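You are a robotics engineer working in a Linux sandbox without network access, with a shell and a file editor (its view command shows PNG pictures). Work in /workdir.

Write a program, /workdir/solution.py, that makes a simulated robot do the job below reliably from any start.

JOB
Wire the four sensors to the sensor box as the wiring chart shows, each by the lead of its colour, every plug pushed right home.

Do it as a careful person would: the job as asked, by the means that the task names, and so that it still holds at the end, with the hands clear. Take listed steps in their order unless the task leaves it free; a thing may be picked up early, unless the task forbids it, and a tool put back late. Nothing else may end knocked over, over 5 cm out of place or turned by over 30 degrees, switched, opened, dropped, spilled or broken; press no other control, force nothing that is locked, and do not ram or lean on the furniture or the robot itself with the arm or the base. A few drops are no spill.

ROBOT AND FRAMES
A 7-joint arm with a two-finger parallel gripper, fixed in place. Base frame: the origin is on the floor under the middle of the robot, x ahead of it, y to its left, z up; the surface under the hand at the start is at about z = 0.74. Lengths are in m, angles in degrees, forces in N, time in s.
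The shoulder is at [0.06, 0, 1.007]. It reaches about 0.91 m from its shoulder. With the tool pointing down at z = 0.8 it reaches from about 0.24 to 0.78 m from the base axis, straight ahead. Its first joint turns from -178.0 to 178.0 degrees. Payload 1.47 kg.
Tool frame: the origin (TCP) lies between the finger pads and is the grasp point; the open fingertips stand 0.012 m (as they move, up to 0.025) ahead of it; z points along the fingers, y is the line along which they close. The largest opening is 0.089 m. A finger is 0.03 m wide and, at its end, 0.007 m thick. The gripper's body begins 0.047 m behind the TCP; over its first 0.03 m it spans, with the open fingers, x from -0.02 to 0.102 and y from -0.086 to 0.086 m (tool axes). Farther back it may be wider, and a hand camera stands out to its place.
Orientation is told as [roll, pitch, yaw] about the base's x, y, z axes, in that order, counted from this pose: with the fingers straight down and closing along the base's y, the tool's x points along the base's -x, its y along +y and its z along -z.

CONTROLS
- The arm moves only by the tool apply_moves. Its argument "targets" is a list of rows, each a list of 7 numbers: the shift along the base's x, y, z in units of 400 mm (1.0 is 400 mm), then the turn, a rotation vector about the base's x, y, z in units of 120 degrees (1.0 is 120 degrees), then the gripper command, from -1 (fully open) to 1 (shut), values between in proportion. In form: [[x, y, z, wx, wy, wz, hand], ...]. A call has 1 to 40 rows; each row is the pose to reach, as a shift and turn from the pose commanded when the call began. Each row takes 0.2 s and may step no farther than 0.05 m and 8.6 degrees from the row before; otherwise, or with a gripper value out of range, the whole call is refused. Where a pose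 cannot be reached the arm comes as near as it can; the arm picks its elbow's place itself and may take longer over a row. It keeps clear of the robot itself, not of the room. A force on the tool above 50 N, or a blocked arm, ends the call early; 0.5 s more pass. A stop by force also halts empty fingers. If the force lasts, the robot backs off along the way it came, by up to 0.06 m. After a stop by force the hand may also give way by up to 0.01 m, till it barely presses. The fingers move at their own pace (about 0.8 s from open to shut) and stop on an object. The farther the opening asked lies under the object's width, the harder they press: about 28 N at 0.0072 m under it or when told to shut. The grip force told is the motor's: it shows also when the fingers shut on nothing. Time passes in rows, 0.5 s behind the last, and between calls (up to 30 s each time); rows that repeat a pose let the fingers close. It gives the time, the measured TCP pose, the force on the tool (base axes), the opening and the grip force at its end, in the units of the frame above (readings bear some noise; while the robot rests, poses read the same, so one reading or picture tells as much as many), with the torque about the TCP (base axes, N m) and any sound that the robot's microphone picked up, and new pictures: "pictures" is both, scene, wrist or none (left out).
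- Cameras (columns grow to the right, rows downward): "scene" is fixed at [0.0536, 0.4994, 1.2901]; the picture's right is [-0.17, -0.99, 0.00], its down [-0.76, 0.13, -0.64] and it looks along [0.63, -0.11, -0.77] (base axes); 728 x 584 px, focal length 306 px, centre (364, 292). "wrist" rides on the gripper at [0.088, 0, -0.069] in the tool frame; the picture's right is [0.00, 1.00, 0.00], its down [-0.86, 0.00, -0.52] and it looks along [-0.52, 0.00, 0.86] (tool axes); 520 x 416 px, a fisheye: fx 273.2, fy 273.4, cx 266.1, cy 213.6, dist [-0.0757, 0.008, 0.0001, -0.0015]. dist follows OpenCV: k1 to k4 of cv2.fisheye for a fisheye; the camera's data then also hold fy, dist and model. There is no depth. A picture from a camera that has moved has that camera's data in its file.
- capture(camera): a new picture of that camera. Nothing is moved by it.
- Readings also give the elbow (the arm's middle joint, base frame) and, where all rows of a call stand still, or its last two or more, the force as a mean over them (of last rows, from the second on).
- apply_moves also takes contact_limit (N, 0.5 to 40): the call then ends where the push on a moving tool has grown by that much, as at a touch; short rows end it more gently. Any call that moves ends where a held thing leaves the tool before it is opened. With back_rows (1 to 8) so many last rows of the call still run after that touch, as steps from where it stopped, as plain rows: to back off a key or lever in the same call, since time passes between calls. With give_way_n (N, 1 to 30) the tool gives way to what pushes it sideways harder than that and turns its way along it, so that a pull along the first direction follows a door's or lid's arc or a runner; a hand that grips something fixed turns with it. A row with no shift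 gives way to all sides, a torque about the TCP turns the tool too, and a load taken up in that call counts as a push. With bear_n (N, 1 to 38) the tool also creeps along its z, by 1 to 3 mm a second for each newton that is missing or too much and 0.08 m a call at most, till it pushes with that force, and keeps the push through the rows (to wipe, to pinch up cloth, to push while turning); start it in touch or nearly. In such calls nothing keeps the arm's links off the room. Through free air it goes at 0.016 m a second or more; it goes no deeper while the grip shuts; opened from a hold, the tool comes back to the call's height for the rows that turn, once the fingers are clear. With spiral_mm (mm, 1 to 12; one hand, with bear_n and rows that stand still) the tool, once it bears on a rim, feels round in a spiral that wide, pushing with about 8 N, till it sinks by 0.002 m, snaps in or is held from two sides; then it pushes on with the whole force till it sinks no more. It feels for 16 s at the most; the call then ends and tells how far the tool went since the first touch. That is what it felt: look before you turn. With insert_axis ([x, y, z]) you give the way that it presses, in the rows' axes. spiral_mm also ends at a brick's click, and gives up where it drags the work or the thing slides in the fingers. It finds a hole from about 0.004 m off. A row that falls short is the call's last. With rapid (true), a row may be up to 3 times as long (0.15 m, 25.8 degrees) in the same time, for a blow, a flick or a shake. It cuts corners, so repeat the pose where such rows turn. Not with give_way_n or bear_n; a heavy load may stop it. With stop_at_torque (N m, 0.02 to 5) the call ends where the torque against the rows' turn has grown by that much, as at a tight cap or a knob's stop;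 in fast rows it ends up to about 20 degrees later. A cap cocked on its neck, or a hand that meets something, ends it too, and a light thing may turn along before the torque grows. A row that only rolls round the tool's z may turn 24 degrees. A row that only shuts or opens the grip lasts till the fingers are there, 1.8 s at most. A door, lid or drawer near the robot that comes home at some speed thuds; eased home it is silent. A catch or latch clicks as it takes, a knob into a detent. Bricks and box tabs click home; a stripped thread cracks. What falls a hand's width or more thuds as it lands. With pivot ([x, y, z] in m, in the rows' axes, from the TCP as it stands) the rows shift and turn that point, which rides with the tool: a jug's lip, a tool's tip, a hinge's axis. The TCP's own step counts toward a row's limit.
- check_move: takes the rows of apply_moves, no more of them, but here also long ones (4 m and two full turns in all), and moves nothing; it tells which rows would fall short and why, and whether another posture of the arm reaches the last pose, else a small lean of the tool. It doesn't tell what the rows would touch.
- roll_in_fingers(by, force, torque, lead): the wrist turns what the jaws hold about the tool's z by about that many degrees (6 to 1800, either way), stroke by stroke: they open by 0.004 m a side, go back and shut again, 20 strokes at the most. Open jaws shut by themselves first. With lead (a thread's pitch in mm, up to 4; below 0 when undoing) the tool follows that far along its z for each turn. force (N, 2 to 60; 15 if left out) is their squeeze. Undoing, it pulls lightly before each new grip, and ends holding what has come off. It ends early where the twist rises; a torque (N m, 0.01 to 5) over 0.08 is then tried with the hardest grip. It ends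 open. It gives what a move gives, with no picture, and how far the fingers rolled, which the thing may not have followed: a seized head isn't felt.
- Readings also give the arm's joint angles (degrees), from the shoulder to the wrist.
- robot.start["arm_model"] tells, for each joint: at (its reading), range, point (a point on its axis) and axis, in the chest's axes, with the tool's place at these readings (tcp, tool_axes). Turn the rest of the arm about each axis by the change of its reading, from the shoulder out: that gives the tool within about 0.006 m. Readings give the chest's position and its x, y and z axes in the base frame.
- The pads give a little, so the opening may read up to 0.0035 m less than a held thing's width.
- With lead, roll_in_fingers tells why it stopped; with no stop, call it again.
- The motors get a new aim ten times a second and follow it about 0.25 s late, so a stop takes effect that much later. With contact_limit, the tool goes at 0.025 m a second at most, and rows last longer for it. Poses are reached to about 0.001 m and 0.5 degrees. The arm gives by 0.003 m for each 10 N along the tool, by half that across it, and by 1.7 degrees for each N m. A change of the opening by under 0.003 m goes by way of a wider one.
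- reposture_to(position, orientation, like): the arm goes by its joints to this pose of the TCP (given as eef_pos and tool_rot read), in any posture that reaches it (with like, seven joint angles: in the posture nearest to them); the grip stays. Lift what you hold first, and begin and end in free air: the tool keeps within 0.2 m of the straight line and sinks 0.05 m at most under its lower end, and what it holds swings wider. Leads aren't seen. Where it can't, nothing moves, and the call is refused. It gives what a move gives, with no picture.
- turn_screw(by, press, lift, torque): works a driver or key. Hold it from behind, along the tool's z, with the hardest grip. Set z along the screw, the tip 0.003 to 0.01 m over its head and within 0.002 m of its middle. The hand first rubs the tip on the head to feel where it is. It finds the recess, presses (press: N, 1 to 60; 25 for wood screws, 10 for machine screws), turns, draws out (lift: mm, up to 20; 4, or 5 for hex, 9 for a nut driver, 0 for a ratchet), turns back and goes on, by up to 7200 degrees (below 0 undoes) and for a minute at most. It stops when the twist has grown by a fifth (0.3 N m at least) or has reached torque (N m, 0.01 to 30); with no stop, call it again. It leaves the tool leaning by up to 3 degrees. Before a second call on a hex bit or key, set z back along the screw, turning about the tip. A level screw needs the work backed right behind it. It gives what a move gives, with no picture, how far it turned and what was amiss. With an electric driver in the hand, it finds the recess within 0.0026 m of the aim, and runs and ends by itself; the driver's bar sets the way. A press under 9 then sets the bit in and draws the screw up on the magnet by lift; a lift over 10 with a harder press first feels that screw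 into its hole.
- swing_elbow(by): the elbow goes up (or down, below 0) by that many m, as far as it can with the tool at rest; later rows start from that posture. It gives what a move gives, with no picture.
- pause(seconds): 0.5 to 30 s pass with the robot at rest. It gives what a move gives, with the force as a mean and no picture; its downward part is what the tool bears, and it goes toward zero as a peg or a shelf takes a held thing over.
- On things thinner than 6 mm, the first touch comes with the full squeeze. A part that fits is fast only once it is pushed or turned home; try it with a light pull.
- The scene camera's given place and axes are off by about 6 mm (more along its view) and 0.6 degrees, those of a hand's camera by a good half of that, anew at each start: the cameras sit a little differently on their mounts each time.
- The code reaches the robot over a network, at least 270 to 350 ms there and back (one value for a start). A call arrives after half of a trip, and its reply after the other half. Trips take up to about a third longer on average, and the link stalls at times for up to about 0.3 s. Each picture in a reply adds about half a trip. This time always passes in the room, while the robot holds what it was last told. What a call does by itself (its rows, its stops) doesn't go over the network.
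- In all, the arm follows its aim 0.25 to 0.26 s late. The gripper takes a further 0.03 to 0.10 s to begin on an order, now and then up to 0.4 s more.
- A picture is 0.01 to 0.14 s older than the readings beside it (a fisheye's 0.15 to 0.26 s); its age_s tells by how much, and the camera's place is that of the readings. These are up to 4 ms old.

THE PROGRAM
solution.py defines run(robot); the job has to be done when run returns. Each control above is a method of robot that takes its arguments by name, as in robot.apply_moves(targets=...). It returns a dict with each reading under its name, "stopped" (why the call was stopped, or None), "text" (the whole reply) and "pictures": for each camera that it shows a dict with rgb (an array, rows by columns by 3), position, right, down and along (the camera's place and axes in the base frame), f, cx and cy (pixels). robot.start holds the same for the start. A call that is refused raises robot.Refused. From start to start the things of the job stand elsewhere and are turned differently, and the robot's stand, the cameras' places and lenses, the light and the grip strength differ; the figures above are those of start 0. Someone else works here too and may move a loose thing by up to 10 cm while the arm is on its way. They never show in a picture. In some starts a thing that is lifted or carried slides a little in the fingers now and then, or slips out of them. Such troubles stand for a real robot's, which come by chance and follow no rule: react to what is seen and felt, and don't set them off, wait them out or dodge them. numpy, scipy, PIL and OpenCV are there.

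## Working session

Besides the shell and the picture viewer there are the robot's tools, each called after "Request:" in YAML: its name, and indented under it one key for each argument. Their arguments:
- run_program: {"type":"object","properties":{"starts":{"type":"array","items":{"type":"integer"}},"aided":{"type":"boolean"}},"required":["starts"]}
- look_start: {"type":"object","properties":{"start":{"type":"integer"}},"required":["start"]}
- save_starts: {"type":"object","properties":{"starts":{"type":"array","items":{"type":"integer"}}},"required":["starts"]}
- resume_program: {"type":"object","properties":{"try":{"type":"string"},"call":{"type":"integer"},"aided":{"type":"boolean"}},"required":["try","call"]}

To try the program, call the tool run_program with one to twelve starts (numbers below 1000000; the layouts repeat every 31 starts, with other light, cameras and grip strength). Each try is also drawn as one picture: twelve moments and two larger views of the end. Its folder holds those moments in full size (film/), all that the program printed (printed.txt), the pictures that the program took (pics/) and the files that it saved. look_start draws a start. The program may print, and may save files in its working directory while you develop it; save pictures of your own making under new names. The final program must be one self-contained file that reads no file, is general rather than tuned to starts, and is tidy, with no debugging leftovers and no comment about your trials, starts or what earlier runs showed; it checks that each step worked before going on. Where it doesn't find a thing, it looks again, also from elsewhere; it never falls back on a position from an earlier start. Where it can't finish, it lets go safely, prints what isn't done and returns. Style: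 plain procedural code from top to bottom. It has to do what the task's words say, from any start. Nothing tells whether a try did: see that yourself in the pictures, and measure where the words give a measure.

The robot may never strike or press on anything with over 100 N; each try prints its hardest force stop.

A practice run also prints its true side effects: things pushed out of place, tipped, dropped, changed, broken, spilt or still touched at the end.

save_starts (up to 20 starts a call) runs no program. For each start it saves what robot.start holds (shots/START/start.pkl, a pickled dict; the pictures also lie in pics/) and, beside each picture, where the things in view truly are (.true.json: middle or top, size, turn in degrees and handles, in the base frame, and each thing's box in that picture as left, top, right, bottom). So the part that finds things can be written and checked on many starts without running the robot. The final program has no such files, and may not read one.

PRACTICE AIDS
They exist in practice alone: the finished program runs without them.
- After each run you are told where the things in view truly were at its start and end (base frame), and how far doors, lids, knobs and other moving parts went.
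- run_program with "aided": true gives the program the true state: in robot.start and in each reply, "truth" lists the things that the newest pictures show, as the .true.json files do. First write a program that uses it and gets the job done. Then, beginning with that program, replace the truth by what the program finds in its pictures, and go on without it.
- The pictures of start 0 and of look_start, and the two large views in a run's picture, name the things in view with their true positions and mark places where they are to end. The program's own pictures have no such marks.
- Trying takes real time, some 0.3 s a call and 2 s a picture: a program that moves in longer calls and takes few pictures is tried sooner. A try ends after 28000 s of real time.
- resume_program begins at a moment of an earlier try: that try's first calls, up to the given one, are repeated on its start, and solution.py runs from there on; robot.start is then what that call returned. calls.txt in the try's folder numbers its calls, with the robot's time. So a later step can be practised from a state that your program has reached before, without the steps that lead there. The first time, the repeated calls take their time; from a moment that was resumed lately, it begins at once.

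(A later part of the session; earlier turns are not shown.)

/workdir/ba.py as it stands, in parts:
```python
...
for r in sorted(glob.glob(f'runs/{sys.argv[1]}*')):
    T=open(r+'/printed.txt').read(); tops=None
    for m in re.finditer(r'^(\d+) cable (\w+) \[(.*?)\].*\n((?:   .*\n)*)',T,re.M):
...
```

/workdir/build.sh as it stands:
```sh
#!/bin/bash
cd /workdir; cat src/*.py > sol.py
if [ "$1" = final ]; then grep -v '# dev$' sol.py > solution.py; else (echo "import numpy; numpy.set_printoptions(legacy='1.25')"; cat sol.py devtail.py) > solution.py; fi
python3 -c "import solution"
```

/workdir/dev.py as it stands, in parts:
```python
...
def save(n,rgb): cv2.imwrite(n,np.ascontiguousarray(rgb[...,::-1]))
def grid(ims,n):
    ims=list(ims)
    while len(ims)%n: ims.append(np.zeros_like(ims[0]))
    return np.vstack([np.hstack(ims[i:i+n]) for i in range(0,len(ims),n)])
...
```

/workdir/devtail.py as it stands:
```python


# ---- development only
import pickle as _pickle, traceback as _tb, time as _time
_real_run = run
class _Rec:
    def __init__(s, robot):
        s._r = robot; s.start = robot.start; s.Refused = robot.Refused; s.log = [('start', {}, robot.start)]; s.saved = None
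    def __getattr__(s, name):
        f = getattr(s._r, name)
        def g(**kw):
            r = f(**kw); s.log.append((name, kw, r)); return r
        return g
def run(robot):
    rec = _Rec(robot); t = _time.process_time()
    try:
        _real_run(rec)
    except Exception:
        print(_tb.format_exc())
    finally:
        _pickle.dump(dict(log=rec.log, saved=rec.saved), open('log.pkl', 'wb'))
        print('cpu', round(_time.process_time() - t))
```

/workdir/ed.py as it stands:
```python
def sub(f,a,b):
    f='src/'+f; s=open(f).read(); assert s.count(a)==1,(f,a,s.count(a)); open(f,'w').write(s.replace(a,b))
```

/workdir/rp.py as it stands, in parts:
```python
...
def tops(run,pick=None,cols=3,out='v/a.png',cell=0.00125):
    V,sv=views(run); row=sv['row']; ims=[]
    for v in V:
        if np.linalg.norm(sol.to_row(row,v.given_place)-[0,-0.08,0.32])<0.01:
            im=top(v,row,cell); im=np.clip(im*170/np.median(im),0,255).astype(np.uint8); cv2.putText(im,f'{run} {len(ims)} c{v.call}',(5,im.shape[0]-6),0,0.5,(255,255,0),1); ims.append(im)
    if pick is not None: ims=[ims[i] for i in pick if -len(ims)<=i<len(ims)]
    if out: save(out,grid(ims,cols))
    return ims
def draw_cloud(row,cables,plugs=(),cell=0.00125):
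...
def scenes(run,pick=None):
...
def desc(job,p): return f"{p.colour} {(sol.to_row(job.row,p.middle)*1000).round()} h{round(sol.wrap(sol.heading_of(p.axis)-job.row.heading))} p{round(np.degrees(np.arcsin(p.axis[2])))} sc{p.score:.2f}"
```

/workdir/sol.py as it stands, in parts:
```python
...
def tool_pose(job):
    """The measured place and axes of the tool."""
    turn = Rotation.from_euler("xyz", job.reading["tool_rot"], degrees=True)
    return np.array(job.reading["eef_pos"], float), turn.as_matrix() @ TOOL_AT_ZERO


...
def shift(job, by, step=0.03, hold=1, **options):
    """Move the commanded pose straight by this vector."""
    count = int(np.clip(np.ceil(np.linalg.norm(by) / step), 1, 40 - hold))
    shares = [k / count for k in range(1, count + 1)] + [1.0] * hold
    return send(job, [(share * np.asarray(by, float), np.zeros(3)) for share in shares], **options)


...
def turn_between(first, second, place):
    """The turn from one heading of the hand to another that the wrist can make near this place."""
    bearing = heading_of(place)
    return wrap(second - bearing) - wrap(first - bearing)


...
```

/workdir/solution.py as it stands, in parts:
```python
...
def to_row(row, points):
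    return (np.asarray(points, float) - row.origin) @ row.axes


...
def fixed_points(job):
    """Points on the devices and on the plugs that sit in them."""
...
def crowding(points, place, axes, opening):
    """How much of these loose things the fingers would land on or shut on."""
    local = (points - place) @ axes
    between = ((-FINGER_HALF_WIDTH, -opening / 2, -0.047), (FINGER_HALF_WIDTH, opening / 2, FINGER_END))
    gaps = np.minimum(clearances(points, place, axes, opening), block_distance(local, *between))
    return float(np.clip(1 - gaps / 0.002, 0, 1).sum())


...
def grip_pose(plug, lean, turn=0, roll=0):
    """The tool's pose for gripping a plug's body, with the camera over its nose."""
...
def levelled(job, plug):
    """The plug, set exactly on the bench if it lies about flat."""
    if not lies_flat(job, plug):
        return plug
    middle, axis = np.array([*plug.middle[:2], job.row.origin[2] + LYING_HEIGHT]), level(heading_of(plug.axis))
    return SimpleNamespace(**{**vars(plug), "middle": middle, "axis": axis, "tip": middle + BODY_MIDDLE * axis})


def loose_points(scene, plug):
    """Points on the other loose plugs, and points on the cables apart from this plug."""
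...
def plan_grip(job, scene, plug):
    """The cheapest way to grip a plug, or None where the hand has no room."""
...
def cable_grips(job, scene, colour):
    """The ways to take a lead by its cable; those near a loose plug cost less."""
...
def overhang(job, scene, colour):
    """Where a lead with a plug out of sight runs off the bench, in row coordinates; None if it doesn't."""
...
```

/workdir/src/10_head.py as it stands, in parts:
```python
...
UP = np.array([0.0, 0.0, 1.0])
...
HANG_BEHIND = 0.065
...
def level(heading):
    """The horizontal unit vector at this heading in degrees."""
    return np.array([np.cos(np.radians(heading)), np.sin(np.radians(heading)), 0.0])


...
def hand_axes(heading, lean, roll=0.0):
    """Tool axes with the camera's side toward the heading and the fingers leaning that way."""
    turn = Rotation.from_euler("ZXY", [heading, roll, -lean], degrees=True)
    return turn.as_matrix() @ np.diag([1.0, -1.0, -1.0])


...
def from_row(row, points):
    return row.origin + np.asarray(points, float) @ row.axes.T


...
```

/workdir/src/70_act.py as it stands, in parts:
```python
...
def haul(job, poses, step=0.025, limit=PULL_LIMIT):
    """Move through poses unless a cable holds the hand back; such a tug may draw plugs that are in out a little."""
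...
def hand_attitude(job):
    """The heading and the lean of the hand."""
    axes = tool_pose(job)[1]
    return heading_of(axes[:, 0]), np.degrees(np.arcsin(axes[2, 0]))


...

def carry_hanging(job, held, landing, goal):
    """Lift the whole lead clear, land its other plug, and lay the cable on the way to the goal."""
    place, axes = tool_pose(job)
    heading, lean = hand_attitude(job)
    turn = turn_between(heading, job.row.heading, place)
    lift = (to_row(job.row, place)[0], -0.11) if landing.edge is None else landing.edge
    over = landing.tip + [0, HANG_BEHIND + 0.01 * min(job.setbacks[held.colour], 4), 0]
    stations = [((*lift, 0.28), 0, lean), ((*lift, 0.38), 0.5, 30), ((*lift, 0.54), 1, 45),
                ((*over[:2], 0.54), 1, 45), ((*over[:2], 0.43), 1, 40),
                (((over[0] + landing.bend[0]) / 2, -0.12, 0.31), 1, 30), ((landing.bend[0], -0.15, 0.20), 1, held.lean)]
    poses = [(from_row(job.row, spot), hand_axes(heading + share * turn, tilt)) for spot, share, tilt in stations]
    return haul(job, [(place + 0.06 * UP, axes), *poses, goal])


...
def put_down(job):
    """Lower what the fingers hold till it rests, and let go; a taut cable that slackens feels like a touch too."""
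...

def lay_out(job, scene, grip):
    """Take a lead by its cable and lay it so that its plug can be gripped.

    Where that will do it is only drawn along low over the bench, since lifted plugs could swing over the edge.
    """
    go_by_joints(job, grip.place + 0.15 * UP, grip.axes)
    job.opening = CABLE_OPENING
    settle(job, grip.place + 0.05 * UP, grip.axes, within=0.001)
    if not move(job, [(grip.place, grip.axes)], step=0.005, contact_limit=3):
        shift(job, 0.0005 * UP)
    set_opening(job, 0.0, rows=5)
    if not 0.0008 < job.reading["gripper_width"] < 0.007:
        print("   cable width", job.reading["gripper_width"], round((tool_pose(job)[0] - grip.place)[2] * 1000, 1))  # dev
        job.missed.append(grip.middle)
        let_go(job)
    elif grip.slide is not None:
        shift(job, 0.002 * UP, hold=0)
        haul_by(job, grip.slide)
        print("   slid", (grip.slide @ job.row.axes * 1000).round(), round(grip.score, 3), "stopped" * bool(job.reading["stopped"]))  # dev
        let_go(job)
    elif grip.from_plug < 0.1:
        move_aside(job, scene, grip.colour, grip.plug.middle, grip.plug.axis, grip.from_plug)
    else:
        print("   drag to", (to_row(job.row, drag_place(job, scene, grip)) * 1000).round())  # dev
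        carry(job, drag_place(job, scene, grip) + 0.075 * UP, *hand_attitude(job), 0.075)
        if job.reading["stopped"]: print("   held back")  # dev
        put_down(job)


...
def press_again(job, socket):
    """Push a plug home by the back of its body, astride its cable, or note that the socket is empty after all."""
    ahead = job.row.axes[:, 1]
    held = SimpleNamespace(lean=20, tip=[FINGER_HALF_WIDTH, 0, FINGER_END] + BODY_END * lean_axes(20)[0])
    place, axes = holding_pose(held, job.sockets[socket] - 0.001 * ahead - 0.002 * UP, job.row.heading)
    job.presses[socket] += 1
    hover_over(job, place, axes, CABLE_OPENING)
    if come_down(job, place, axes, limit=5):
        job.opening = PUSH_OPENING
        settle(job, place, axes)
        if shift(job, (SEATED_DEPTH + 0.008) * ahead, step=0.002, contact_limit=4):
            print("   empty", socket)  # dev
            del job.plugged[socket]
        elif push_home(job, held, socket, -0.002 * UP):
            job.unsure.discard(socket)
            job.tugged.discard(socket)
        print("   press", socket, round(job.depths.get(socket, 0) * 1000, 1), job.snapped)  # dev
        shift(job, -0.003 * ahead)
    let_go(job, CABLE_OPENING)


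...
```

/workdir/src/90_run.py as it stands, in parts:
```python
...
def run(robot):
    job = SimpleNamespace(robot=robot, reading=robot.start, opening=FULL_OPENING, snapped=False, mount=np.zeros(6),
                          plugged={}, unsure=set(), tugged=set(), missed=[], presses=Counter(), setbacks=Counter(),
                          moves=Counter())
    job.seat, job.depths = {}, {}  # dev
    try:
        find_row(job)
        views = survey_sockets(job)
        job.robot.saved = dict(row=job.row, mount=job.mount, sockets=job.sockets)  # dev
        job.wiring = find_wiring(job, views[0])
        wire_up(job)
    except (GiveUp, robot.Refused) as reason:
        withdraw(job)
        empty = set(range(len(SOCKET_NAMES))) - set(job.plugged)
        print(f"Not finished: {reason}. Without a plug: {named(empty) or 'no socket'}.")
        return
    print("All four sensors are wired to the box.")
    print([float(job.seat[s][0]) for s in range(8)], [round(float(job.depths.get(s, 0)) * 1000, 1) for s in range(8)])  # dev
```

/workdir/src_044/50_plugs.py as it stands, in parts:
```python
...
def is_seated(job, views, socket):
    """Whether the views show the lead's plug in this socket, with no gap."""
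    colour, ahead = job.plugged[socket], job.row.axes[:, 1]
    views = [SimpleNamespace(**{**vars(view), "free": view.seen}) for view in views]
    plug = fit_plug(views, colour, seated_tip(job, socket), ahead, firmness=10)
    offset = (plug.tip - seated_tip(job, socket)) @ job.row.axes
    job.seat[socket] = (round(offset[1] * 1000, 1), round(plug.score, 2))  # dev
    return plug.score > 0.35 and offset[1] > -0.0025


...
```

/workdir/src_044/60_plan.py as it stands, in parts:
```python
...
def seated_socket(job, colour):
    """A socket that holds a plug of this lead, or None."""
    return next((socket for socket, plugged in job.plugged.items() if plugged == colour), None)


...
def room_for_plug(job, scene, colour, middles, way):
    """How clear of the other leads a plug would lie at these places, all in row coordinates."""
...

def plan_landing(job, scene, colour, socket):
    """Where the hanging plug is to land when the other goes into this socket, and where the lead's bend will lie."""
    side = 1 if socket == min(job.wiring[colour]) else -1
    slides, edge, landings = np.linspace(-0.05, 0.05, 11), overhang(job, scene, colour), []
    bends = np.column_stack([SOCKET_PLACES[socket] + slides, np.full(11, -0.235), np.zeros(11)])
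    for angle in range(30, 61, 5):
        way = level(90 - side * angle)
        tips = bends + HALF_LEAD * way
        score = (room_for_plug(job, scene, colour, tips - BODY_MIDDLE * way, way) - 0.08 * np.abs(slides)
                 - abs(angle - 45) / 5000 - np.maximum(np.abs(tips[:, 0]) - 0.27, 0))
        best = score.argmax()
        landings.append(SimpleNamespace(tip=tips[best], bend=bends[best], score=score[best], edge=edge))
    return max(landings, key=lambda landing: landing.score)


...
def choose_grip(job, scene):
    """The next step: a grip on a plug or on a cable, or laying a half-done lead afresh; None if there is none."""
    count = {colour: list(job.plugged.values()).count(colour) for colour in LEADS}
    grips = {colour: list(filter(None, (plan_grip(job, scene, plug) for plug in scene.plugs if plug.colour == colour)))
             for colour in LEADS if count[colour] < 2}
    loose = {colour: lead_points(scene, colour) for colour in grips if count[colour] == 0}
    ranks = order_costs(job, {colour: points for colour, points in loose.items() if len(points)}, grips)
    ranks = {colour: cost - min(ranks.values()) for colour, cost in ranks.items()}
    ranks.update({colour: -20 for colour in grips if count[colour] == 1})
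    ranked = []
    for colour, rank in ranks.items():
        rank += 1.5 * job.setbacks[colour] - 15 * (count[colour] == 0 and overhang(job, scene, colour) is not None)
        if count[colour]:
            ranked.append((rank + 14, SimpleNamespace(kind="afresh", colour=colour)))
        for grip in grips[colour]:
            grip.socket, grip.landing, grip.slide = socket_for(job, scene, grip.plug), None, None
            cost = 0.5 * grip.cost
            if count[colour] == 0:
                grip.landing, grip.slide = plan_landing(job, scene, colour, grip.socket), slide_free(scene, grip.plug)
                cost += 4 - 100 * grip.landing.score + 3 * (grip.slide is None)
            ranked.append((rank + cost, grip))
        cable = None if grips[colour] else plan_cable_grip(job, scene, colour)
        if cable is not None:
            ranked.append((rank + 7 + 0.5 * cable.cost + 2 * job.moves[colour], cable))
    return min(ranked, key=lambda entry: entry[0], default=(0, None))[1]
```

View /workdir/v/a.png

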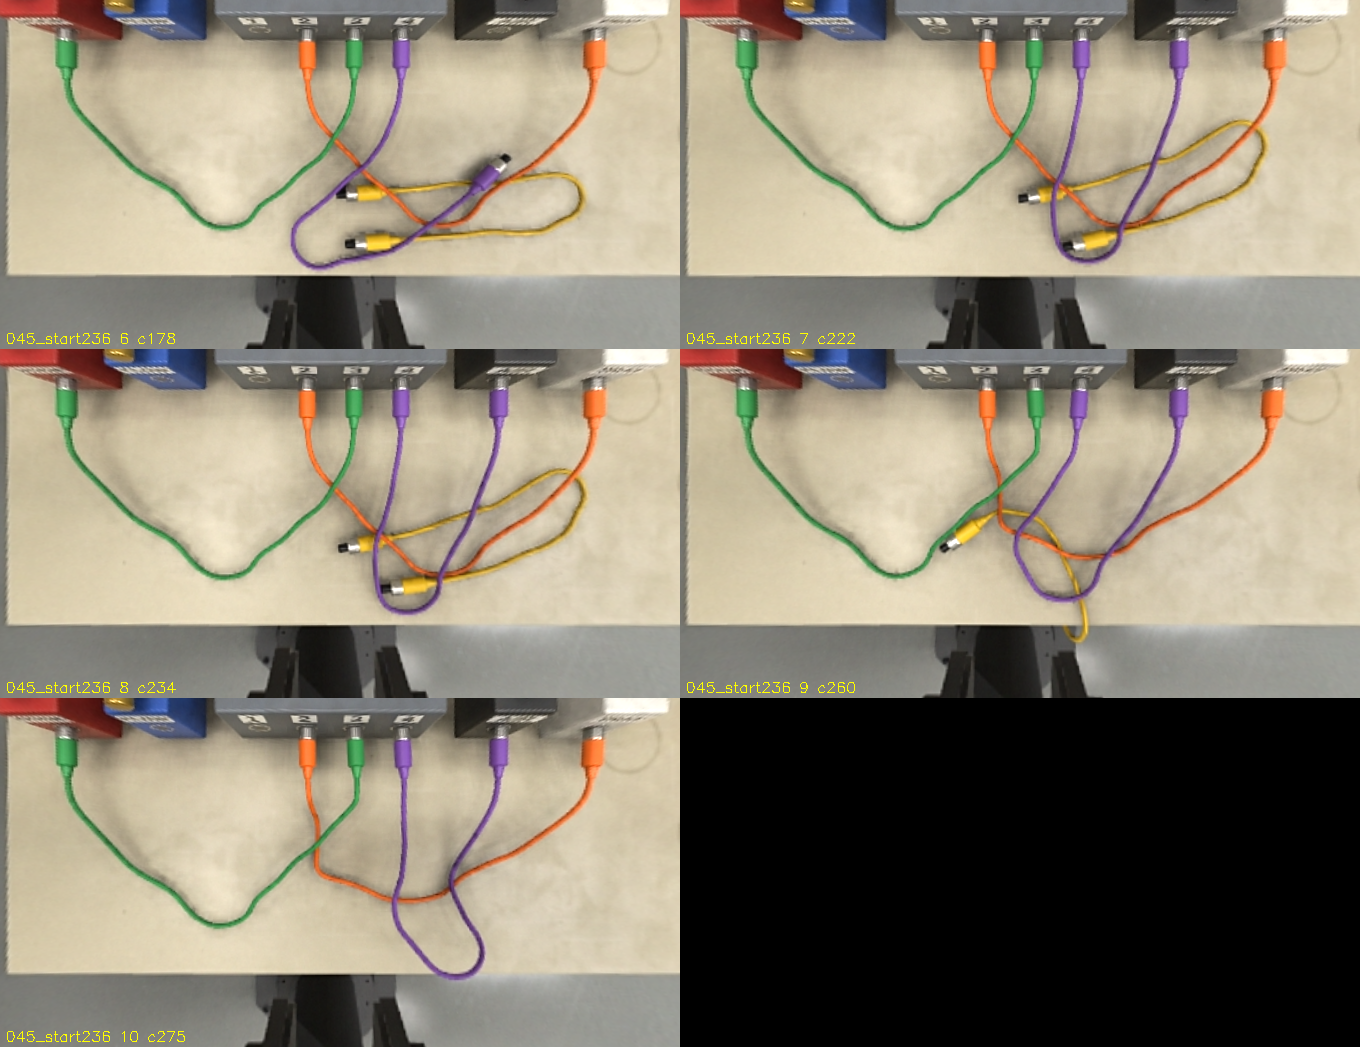

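```bash
cd /workdir && grep -B1 -A4 "drag to" runs/0{14,16,17,20,22,24,30,37,38,45}_*/printed.txt | sed 's#runs/##; s#/printed.txt##' | cut -c1-110; sed -n 40,80p rp.py; cat mkstep.py
```

```text
024_start99-5 cable orange [-291.  -43.    4.] 0.156 5.5
024_start99:   drag to [-325. -110.    0.]
024_start99-6 orange TRAY [-117.  -99.    6.] -96 0.0 
024_start99-7 orange BOX 2 [109. -27.   7.] 0 1.0 
024_start99-8 yellow FLOW [   3. -179.    7.] 95 0.0 
024_start99-   slide 10 
--
030_start130-4 cable orange [-285.  -43.    4.] 0.151 5.3
030_start130:   drag to [-315. -110.    0.]
030_start130-5 orange TRAY [-114.  -86.    6.] -96 0.0 
030_start130-6 cable orange [ 169. -185.   24.] 0.056 1.4
030_start130-   cable width 0.0008 -0.2
030_start130-7 orange BOX 2 [113. -97.   8.] 22 0.0 
--
030_start146-8 cable green [ 162. -233.    3.] 0.249 9.0
030_start146:   drag to [ 325. -180.    0.]
030_start146-9 cable green [ 252. -131.    5.] 0.069 2.0
030_start146-   aside [-170.   13.    0.] 50
030_start146-10 green DOOR [ -11. -194.    7.] 127 0.0 
030_start146-11 green BOX 3 [  3. -96.   6.] -48 0.0 
--
030_start147-7 cable orange [ 138. -187.   23.] 0.113 8.6
030_start147:   drag to [ 215. -180.    0.]
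030_start147-8 cable orange [ 198. -180.   11.] 0.098 3.0
030_start147-   aside [-152.   89.    0.] 25
030_start147-9 afresh orange
030_start147-   pulled [  0.1 -25.3   0.2] 0.0148
--
037_start161-7 cable yellow [-133. -207.    6.] 0.117 3.8
037_start161:   drag to [-235. -150.    0.]
037_start161-8 yellow BOX 1 [-60. -67.   6.] -35 1.0 
037_start161-9 cable orange [-296.  -43.    4.] 0.167 7.5
037_start161:   drag to [-335. -140.    0.]
037_start161-10 cable orange [-230. -121.    5.] 0.055 1.5
037_start161-   slide score 0.03 0.038 0.0
037_start161-   slid [-65. -45.   0.] 
037_start161-11 orange TRAY [-190. -185.    6.] -114 0.0 
--
037_start173-3 cable yellow [ -82. -218.   20.] 0.128 4.4
037_start173:   drag to [-255. -130.    0.]
037_start173-4 cable yellow [-255.  -96.    5.] 0.086 3.2
037_start173-   aside [222.  -4.   0.] 0
037_start173-5 yellow BOX 1 [-168. -137.    5.] 92 4.3 
037_start173-6 purple AIR [ -24. -205.    6.] -89 0.5 
--
037_start173-8 cable orange [-167.  -94.    5.] 0.124 6.1
037_start173:   drag to [-335. -180.    0.]
037_start173-   held back
037_start173-9 cable orange [-146. -127.    4.] 0.058 1.6
037_start173-   aside [302.   4.   0.] 0
037_start173-10 orange BOX 2 [-11.  -1.   7.] -28 3.4 R
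--
037_start175-10 cable green [  53. -203.   18.] 0.16 5.3
037_start175:   drag to [-135. -160.    0.]
037_start175-11 green DOOR [-168.  -96.    8.] -16 0.0 
037_start175-12 afresh green
037_start175-   POP
037_start175-   pulled [ -0.1 -26.4   0.5] 0.0148
--
037_start178-8 cable purple [ -92. -100.   19.] 0.166 5.9
037_start178:   drag to [-135. -180.    0.]
037_start178-   caught [-135. -176.  162.] [ 1.   1.4 -1.5]
037_start178-9 purple BOX 4 [ 45. -73.   6.] -35 3.6 
037_start178-10 purple AIR [180. -77.   6.] -43 0.0 
037_start178-11 cable orange [-196.  -87.    3.] 0.041 1.1
--
038_start187-6 cable orange [-111.  -69.    4.] 0.117 3.9
038_start187:   drag to [-135. -160.    0.]
038_start187-   caught [-135. -160.  127.] [ 2.   2.7 -1.2]
038_start187-   caught [-159. -162.  122.] [ 3.1  0.8 -1.6]
038_start187-7 orange TRAY [ 16. -84.   7.] -58 5.2 
038_start187-   snagged
--
038_start209-11 cable orange [ -88. -209.   36.] 0.208 7.4
038_start209:   drag to [-195. -180.    0.]
038_start209-12 cable orange [ -25. -224.   19.] 0.25 9.6
038_start209-   cable width 0.0001 5.0
038_start209-13 orange TRAY [ -11. -178.    7.] -23 0.0 
038_start209-14 orange BOX 2 [-61. -88.   4.] 63 2.0 
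--
045_start236-9 cable yellow [  74. -231.    4.] 0.171 5.7
045_start236:   drag to [ 255. -120.    0.]
045_start236-10 nothing to grip
045_start236-11 nothing to grip
045_start236-12 nothing to grip
045_start236-13 nothing to grip
--
045_start240-7 cable orange [ 166. -197.    7.] 0.11 3.4
045_start240:   drag to [ 325. -180.    0.]
045_start240-8 orange BOX 2 [ 161. -148.   12.] 77 0.0 
045_start240-   peck 0 -1.2
045_start240-9 cable yellow [  96. -124.    4.] 0.09 2.7
045_start240-   aside [-83.  22.   0.] -50
def scenes(run,pick=None):
    V,sv=views(run); row=sv['row']; n=-1
    for i,v in enumerate(V):
        if np.linalg.norm(sol.to_row(row,v.given_place)-[0,-0.08,0.32])<0.01:
            n+=1
            if pick is not None and n not in pick: continue
            job=SimpleNamespace(row=row,bench_rgb=None,sockets=sv['sockets'],plugged=dict(OWNER),seat={},missed=[],wiring=WIRING,moves=dict.fromkeys(sol.LEADS,0),setbacks=dict.fromkeys(sol.LEADS,0))
            vs=[sol.colour_view(job,w) for w in V[i-1:i+2]]
            job.plugged={s:c for s,c in OWNER.items() if sol.is_seated(job,vs,s)}
            vs=[sol.mark_free(job,w) for w in vs]
            plugs=[p for c in sol.LEADS for p in sol.find_plugs(job,vs,c)]
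            yield n,job,SimpleNamespace(views=vs,plugs=plugs,cables={c:sol.find_cable(job,vs,c,plugs) for c in sol.LEADS})
def desc(job,p): return f"{p.colour} {(sol.to_row(job.row,p.middle)*1000).round()} h{round(sol.wrap(sol.heading_of(p.axis)-job.row.heading))} p{round(np.degrees(np.arcsin(p.axis[2])))} sc{p.score:.2f}"
# resume harness: one look, one forced kind of step on a colour, then a look; plugged is inferred from the pictures
import sys
from rp import *
run=sys.argv[1]; log,sv=load(run); n=int(sys.argv[2]); steps=int(sys.argv[3]) if len(sys.argv)>3 else 45
V=views(run)[0]; L=[v.call for v in V if np.linalg.norm(sol.to_row(sv['row'],v.given_place)-[0,-0.08,0.32])<0.01]
plugged=next(scenes(run,[n]))[1].plugged
open('solution.py','a').write(f'''
def _real_run(robot):
    global ROUNDS
    ROUNDS = {steps}
    job = SimpleNamespace(robot=robot, reading=robot.start, opening=WORK_OPENING, snapped=False, mount=np.array({sv['mount'].tolist()}),
        plugged={plugged}, depths=dict.fromkeys(range(8), 0.011), unsure=set(), missed=[], presses=Counter(), setbacks=Counter(), moves=Counter(), seat={{}}, bench_rgb=np.array([150.,150,140]))
    job.row = make_row({sv['row'].origin.tolist()}, {sv['row'].heading}); job.sockets = np.array({sv['sockets'].tolist()}); job.wiring = {WIRING}
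    robot.saved = dict(row=job.row, mount=job.mount, sockets=job.sockets)
    try:
        wire_up(job)
    except GiveUp as e:
        look_over_bench(job, (0, 0, 0))
    print(job.plugged)
''')
print(plugged,'resume at call',L[n]+1)
```

```bash
cd /workdir && ./build.sh && cp final_044.py solution.py && python3 - <<'E'
import rp, sol, numpy as np
from dev import save, grid
np.set_printoptions(precision=1,suppress=True,linewidth=200)
ims=[]
for n,job,scene in rp.scenes('045_start236',[7,8,9]):
    print(n,job.plugged.keys(),[rp.desc(job,p) for p in scene.plugs],'overhang',sol.overhang(job,scene,'yellow'))
    for p in scene.plugs:
        g=sol.plan_grip(job,scene,p)
        fixed=sol.fixed_points(job); pl,cb=sol.loose_points(scene,p)
        costs=[]
        for lean in (20,30):
          for turn in (0,-12,12):
            for roll in (0,-12,12):
                op=sol.WORK_OPENING+0.003*bool(turn); place,axes=sol.grip_pose(sol.levelled(job,p),lean,turn,roll)
                costs.append(0.15*sol.crowding(cb,place,axes,op)+abs(turn)/8+abs(roll)/5+(lean-20)/10)
        print('  grip',g and round(g.cost,1),'min raw',round(min(costs),1))
    for g in sorted(sol.cable_grips(job,scene,'yellow'),key=lambda g:g.cost)[:6]: print('  cable',sol.to_row(job.row,g.middle)*1000,round(g.from_plug,3),round(g.cost,1))
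    ims+=list(rp.draw_cloud(job.row,scene.cables,scene.plugs))
    if n==9:
        raw=np.hstack([v.rgb for v in scene.views]); save('v/b.png',raw)
save('v/a.png',grid(ims,2))
E
```

```text
7 dict_keys([0, 4, 6, 5, 7, 3]) ['yellow [  84. -198.    8.] h104 p-1 sc0.94', 'yellow [  40. -152.    8.] h101 p-1 sc0.74'] overhang None
  grip 6.0 min raw 6.0
  grip None min raw 15.9
  cable [  95.1 -139.7    4.5] 0.033 1.1
  cable [  95.3 -139.6    4.6] 0.033 1.1
  cable [  94.6 -139.9    4.5] 0.033 1.2
  cable [  90.1 -141.     4.8] 0.033 1.2
  cable [  94.3 -139.9    4.7] 0.033 1.2
  cable [  95.1 -139.7    4.5] 0.033 1.3
8 dict_keys([0, 4, 6, 5, 7, 3]) ['yellow [  83. -194.    8.] h98 p-2 sc0.89', 'yellow [  40. -152.    8.] h102 p-2 sc0.76'] overhang None
  grip 3.8 min raw 3.8
  grip None min raw 15.4
  cable [  91.7 -140.4    4.9] 0.035 1.1
  cable [  92.7 -140.1    5. ] 0.035 1.1
  cable [  93.6 -139.9    5.1] 0.035 1.1
  cable [  86.  -141.9    5.2] 0.025 1.1
  cable [  95.5 -139.3    4.7] 0.035 1.1
  cable [  95.8 -139.2    4.8] 0.035 1.1
9 dict_keys([0, 4, 6, 5, 7, 3]) ['yellow [ -41. -141.    8.] h126 p-2 sc0.89'] overhang [ 0.1 -0.3]
  grip None min raw 8.2
  cable [  74.  -231.2    4. ] 0.171 5.7
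  cable [  73.8 -229.     4. ] 0.171 5.7
  cable [  73.9 -230.1    3.9] 0.171 5.7
  cable [  73.6 -228.3    4. ] 0.171 5.7
  cable [  73.5 -227.     4. ] 0.171 5.7
  cable [  73.4 -226.4    4.1] 0.171 5.8
```

View /workdir/v/b.png

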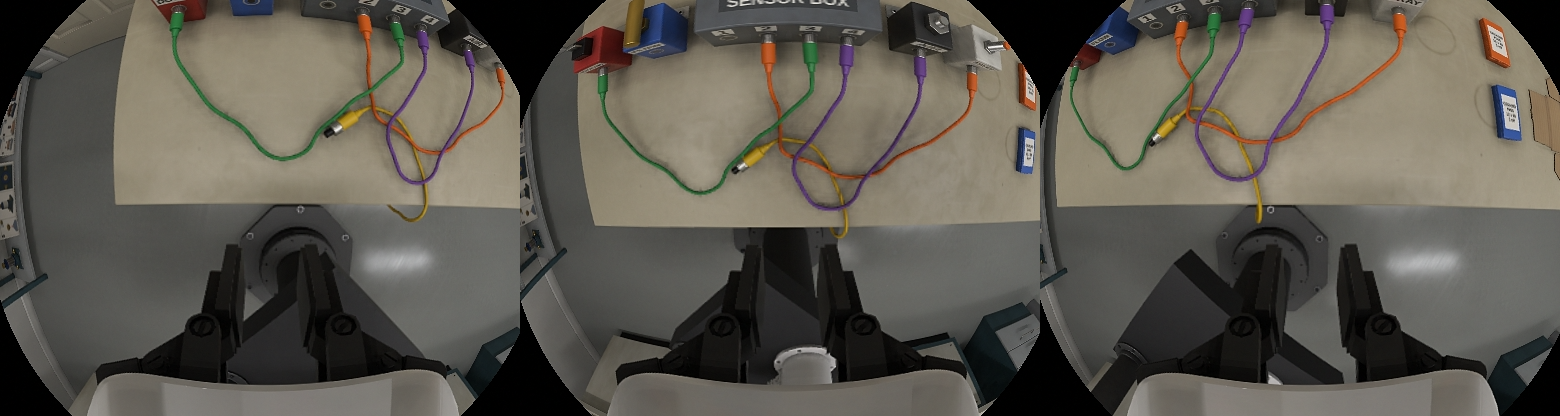

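```bash
cd /workdir && cp -r src src_045 && python3 - <<'E'
from ed import sub
sub('70_act.py','''def carry_hanging(job, held, landing, goal):
    """Lift the whole lead clear, land its other plug, and lay the cable on the way to the goal."""
    place, axes = tool_pose(job)
    heading, lean = hand_attitude(job)
    turn = turn_between(heading, job.row.heading, place)
    lift = (to_row(job.row, place)[0], -0.11) if landing.edge is None else landing.edge
    over = landing.tip + [0, HANG_BEHIND + 0.01 * min(job.setbacks[held.colour], 4), 0]
    stations = [((*lift, 0.28), 0, lean), ((*lift, 0.38), 0.5, 30), ((*lift, 0.54), 1, 45),
                ((*over[:2], 0.54), 1, 45), ((*over[:2], 0.43), 1, 40),
                (((over[0] + landing.bend[0]) / 2, -0.12, 0.31), 1, 30), ((landing.bend[0], -0.15, 0.20), 1, held.lean)]
    poses = [(from_row(job.row, spot), hand_axes(heading + share * turn, tilt)) for spot, share, tilt in stations]
    return haul(job, [(place + 0.06 * UP, axes), *poses, goal])
''','''def hoisting(job, lift, over, onward):
    """Poses that lift a lead at one spot of the row till it hangs, bring it over another, and go on by (spot, lean)."""
    place, axes = tool_pose(job)
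    heading, lean = hand_attitude(job)
    turn = turn_between(heading, job.row.heading, place)
    stations = [((*lift, 0.28), 0, lean), ((*lift, 0.38), 0.5, 30), ((*lift, 0.54), 1, 45),
                ((*over, 0.54), 1, 45), ((*over, 0.43), 1, 40)] + [(spot, 1, tilt) for spot, tilt in onward]
    poses = [(from_row(job.row, spot), hand_axes(heading + share * turn, tilt)) for spot, share, tilt in stations]
    return [(place + 0.06 * UP, axes), *poses]


def carry_hanging(job, held, landing, goal):
    """Lift the whole lead clear, land its other plug, and lay the cable on the way to the goal."""
    lift = (to_row(job.row, tool_pose(job)[0])[0], -0.11) if landing.edge is None else landing.edge
    over = landing.tip[:2] + [0, HANG_BEHIND + 0.01 * min(job.setbacks[held.colour], 4)]
    onward = [(((over[0] + landing.bend[0]) / 2, -0.12, 0.31), 30), ((landing.bend[0], -0.15, 0.20), held.lean)]
    return haul(job, [*hoisting(job, lift, over, onward), goal])
''')
sub('70_act.py','''def lay_out(job, scene, grip):''','''def haul_in(job, scene, colour):
    """Lift a held lead that hangs over the edge clear of it, and lay it down along the middle of the bench."""
    start, end = free_stretch(job, scene, colour)
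    poses = hoisting(job, overhang(job, scene, colour), (start, -0.10),
                     [(((start + end) / 2, -0.115, 0.22), 20), ((end, -0.125, 0.06), 0)])
    print("   haul in", start, end)  # dev
    if not haul(job, poses):
        print("   held back", (to_row(job.row, tool_pose(job)[0]) * 1000).round())  # dev
        haul(job, poses[-1:])
    put_down(job)


def lay_out(job, scene, grip):''')
sub('70_act.py','''    elif grip.slide is not None:
        shift(job, 0.002 * UP, hold=0)''','''    elif may_fall(job, scene, grip.colour):
        haul_in(job, scene, grip.colour)
    elif grip.slide is not None:
        shift(job, 0.002 * UP, hold=0)''')
sub('60_plan.py','''def plan_landing(job, scene, colour, socket):''','''def may_fall(job, scene, colour):
    """Whether a lead runs off the bench with neither plug in."""
    return seated_socket(job, colour) is None and overhang(job, scene, colour) is not None


def free_stretch(job, scene, colour):
    """From where to where along the row a hanging lead is best laid down, its plugs first."""
    def room(start):
        spots = np.array([(share * start, depth, 0) for share in (1, 0.75, 0.5) for depth in (-0.08, -0.12, -0.16)])
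        return room_for_plug(job, scene, colour, spots, level(0)).mean()

    start = max((-0.22, -0.18, -0.14, 0.14, 0.18, 0.22), key=room)
    return start, start - 0.30 * np.sign(start)


def plan_landing(job, scene, colour, socket):''')
sub('60_plan.py','''- 15 * (count[colour] == 0 and overhang(job, scene, colour) is not None)''','''- 15 * may_fall(job, scene, colour)''')
sub('50_plugs.py','''offset[1] > -0.0025''','''offset[1] > (-0.005 if socket in job.pressed else -0.0025)''')
sub('50_plugs.py','''    """Whether the views show the lead's plug in this socket, with no gap."""''','''    """Whether the views show the lead's plug in this socket, with no gap; a small one is overruled by a press."""''')
sub('70_act.py','''            job.tugged.discard(socket)
''','''            job.tugged.discard(socket)
            job.pressed.add(socket)
''')
sub('90_run.py','''plugged={}, unsure=set(), tugged=set(), missed=[], presses=Counter(), setbacks=Counter(),
                          moves=Counter())''','''plugged={}, unsure=set(), tugged=set(), pressed=set(), missed=[], presses=Counter(),
                          setbacks=Counter(), moves=Counter())''')
E
sed -i 's/unsure=set(), missed/unsure=set(), tugged=set(), pressed=set(), missed/' mkstep.py mkfn.py; sed -i 's/plugged=dict(OWNER),seat={}/plugged=dict(OWNER),pressed=set(),seat={}/' rp.py
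./build.sh && python3 mkstep.py 045_start236 9 && python3 -c "import solution"
```

```text
{0: 'green', 4: 'green', 6: 'purple', 5: 'purple', 7: 'orange', 3: 'orange'} resume at call 261
```

Request:
resume_program:
  try: "045_start236"
  call: 261
  aided: false

```text
start 236: the program ran to its end; ended at 1093 s after 77 calls; force stops 0; side effects: none; picture: runs/046_start236/film.png
truly, at the start (base frame, m): green lead middle [0.566, 0.204, 0.743]; green plug middle [0.445, 0.247, 0.747], turned -123.0 degrees; green plug middle [0.468, 0.287, 0.747], turned 62.0 degrees; yellow lead middle [0.416, 0.169, 0.743]; yellow plug middle [0.305, 0.234, 0.747], turned 53.0 degrees; yellow plug middle [0.335, 0.269, 0.747], turned 50.0 degrees; purple lead middle [0.179, 0.463, 0.743]; purple plug middle [0.206, 0.339, 0.747], turned 24.0 degrees; purple plug middle [0.249, 0.354, 0.747], turned 27.0 degrees; orange lead middle [0.179, 0.541, 0.745]; orange plug middle [0.24, 0.429, 0.748], turned 22.0 degrees; orange plug middle [0.282, 0.462, 0.747], turned 41.0 degrees; wiring chart middle [0.631, 0.526, 0.873], turned -36.0 degrees
truly, at the end (base frame, m): green lead middle [0.258, 0.397, 0.759]; green plug middle [0.243, 0.56, 0.78], turned 105.0 degrees; green plug middle [0.424, 0.379, 0.78], turned 65.0 degrees; yellow lead middle [0.241, 0.39, 0.758]; yellow plug middle [0.303, 0.5, 0.78], turned -41.0 degrees; yellow plug middle [0.364, 0.439, 0.78], turned 137.0 degrees; purple lead middle [0.378, 0.262, 0.761]; purple plug middle [0.515, 0.289, 0.78], turned -47.0 degrees; purple plug middle [0.451, 0.35, 0.78], turned -46.0 degrees; orange lead middle [0.401, 0.264, 0.756]; orange plug middle [0.574, 0.229, 0.78],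 turned 141.0 degrees; orange plug middle [0.394, 0.409, 0.779], turned -130.0 degrees; blue case middle [0.643, 0.042, 0.748], turned -42.0 degrees; orange case middle [0.728, 0.127, 0.748], turned -49.0 degrees
truly, parts that move: brown mailer left inner wall turns from 90 (shut) to 0 (open) degrees: -0 at the start, -0 to -0 on the way, -0 at the end; brown mailer left wall top turns from 90 (shut) to 0 (open) degrees: -0 at the start, -0 to -0 on the way, -0 at the end
0 cable yellow [  74. -228.    4.] 0.167 5.5
   haul in -0.14 0.15999999999999998
1 yellow FLOW [-81. -56.   4.] 63 0.0 
   slide 5 
2 yellow BOX 1 [-105.  -45.    7.] 32 0.0 
3 {0: 'green', 4: 'green', 6: 'purple', 5: 'purple', 7: 'orange', 3: 'orange', 1: 'yellow', 2: 'yellow'}
cpu 14
```

```bash
cd /workdir && ./build.sh && python3 mkstep.py 045_start240 10 1 && cat >> solution.py <<'E'
_plan_grip = plan_grip
def plan_grip(job, scene, plug):
    return None if may_fall(job, scene, plug.colour) else _plan_grip(job, scene, plug)
E
python3 -c "import solution"
```

```text
{0: 'green', 4: 'green', 6: 'purple', 5: 'purple', 7: 'orange', 3: 'orange'} resume at call 300
```

Request:
resume_program:
  try: "045_start240"
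  call: 300
  aided: false

```text
start 240: the program ran to its end; ended at 998 s after 22 calls; force stops 0; side effects: none; picture: runs/047_start240/film.png
truly, at the start (base frame, m): green lead middle [0.499, 0.219, 0.744]; green plug middle [0.402, 0.303, 0.747], turned -137.0 degrees; green plug middle [0.427, 0.322, 0.747], turned -134.0 degrees; yellow lead middle [0.467, 0.165, 0.744]; yellow plug middle [0.348, 0.205, 0.747], turned 65.0 degrees; yellow plug middle [0.357, 0.228, 0.747], turned 71.0 degrees; purple lead middle [0.251, 0.425, 0.752]; purple plug middle [0.333, 0.339, 0.747], turned -135.0 degrees; purple plug middle [0.366, 0.373, 0.747], turned 45.0 degrees; orange lead middle [0.125, 0.521, 0.743]; orange plug middle [0.232, 0.451, 0.747], turned -130.0 degrees; orange plug middle [0.25, 0.493, 0.747], turned 69.0 degrees
truly, at the end (base frame, m): green lead middle [0.222, 0.431, 0.758]; green plug middle [0.207, 0.596, 0.78], turned 135.0 degrees; green plug middle [0.388, 0.415, 0.779], turned 121.0 degrees; yellow lead middle [0.353, 0.315, 0.766]; yellow plug middle [0.278, 0.428, 0.753], turned -18.0 degrees; yellow plug middle [0.292, 0.395, 0.755], turned -11.0 degrees; purple lead middle [0.361, 0.268, 0.757]; purple plug middle [0.418, 0.385, 0.78], turned -43.0 degrees; purple plug middle [0.479, 0.324, 0.779], turned 140.0 degrees; orange lead middle [0.373, 0.279, 0.76]; orange plug middle [0.539, 0.264, 0.78], turned 139.0 degrees; orange plug middle [0.359, 0.443, 0.78], turned 138.0 degrees; blue case middle [0.608, 0.078, 0.748], turned -42.0 degrees; orange case middle [0.693, 0.163, 0.748], turned -49.0 degrees
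truly, parts that move: brown mailer left inner wall turns from 90 (shut) to 0 (open) degrees: -0 at the start, -0 to -0 on the way, -0 at the end; brown mailer left wall top turns from 90 (shut) to 0 (open) degrees: -0 at the start, -0 to -0 on the way, -0 at the end
0 cable yellow [  75. -233.    7.] 0.196 11.9
   haul in -0.14 0.15999999999999998
{0: 'green', 4: 'green', 6: 'purple', 5: 'purple', 7: 'orange', 3: 'orange'}
cpu 8
```

```bash
cd /workdir && ./build.sh && python3 mkstep.py 045_start237 5 1 && cat >> solution.py <<'E'
_plan_grip = plan_grip
def plan_grip(job, scene, plug):
    return None if may_fall(job, scene, plug.colour) else _plan_grip(job, scene, plug)
E
python3 -c "import solution"
```

```text
{1: 'yellow', 2: 'yellow'} resume at call 116
```

Request:
resume_program:
  try: "045_start237"
  call: 116
  aided: false

```text
start 237: the program ran to its end; ended at 504 s after 20 calls; force stops 0; side effects: none; picture: runs/048_start237/film.png
truly, at the start (base frame, m): green lead middle [0.694, 0.113, 0.745]; green plug middle [0.631, 0.224, 0.747], turned 21.0 degrees; green plug middle [0.678, 0.242, 0.747], turned 13.0 degrees; yellow lead middle [0.706, 0.085, 0.745]; yellow plug middle [0.578, 0.111, 0.748], turned 66.0 degrees; yellow plug middle [0.601, 0.154, 0.748], turned -19.0 degrees; purple lead middle [0.303, 0.418, 0.745]; purple plug middle [0.377, 0.311, 0.748], turned -66.0 degrees; purple plug middle [0.399, 0.34, 0.748], turned 16.0 degrees; orange lead middle [0.396, 0.354, 0.743]; orange plug middle [0.496, 0.273, 0.747], turned -119.0 degrees; orange plug middle [0.518, 0.314, 0.747], turned 60.0 degrees; blue case middle [0.82, 0.007, 0.748], turned -42.0 degrees
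truly, at the end (base frame, m): green lead middle [0.716, 0.137, 0.743]; green plug middle [0.625, 0.227, 0.748], turned -150.0 degrees; green plug middle [0.677, 0.262, 0.748], turned -160.0 degrees; yellow lead middle [0.418, 0.351, 0.765]; yellow plug middle [0.479, 0.465, 0.78], turned 143.0 degrees; yellow plug middle [0.541, 0.404, 0.781], turned 176.0 degrees; purple lead middle [0.455, 0.263, 0.747]; purple plug middle [0.625, 0.193, 0.749], turned -119.0 degrees; purple plug middle [0.471, 0.414, 0.748], turned 135.0 degrees; orange lead middle [0.367, 0.273, 0.671]; orange plug middle [0.347, 0.271, 0.476], turned -79.0 degrees; orange plug middle [0.522, 0.299, 0.748], turned -77.0 degrees; blue case middle [0.82, 0.007, 0.748], turned -42.0 degrees; orange case middle [0.905, 0.092, 0.748], turned -49.0 degrees
truly, parts that move: brown mailer left inner wall turns from 90 (shut) to 0 (open) degrees: -0 at the start, -0 to -0 on the way, -0 at the end
0 cable purple [  35. -143.    8.] 0.034 2.2
   haul in 0.18 -0.12
{1: 'yellow', 2: 'yellow'}
cpu 13
```

```bash
cd /workdir && ./build.sh final && python3 - <<'E'
import rp, numpy as np
from dev import save, grid
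ims=[]
for a,n,b in (('045_start236',9,'046_start236'),('045_start240',10,'047_start240'),('045_start237',5,'048_start237')):
    ims+=rp.tops(a,pick=[n],out=None,cell=0.00125)
    try:
        t=rp.tops(b,out=None,cell=0.00125); ims.append(t[1] if len(t)>1 else t[0])
    except Exception as e: print(b,e); ims.append(ims[-1]*0)
save('v/a.png',grid(ims,2))
E
```

```text
(no output)
```

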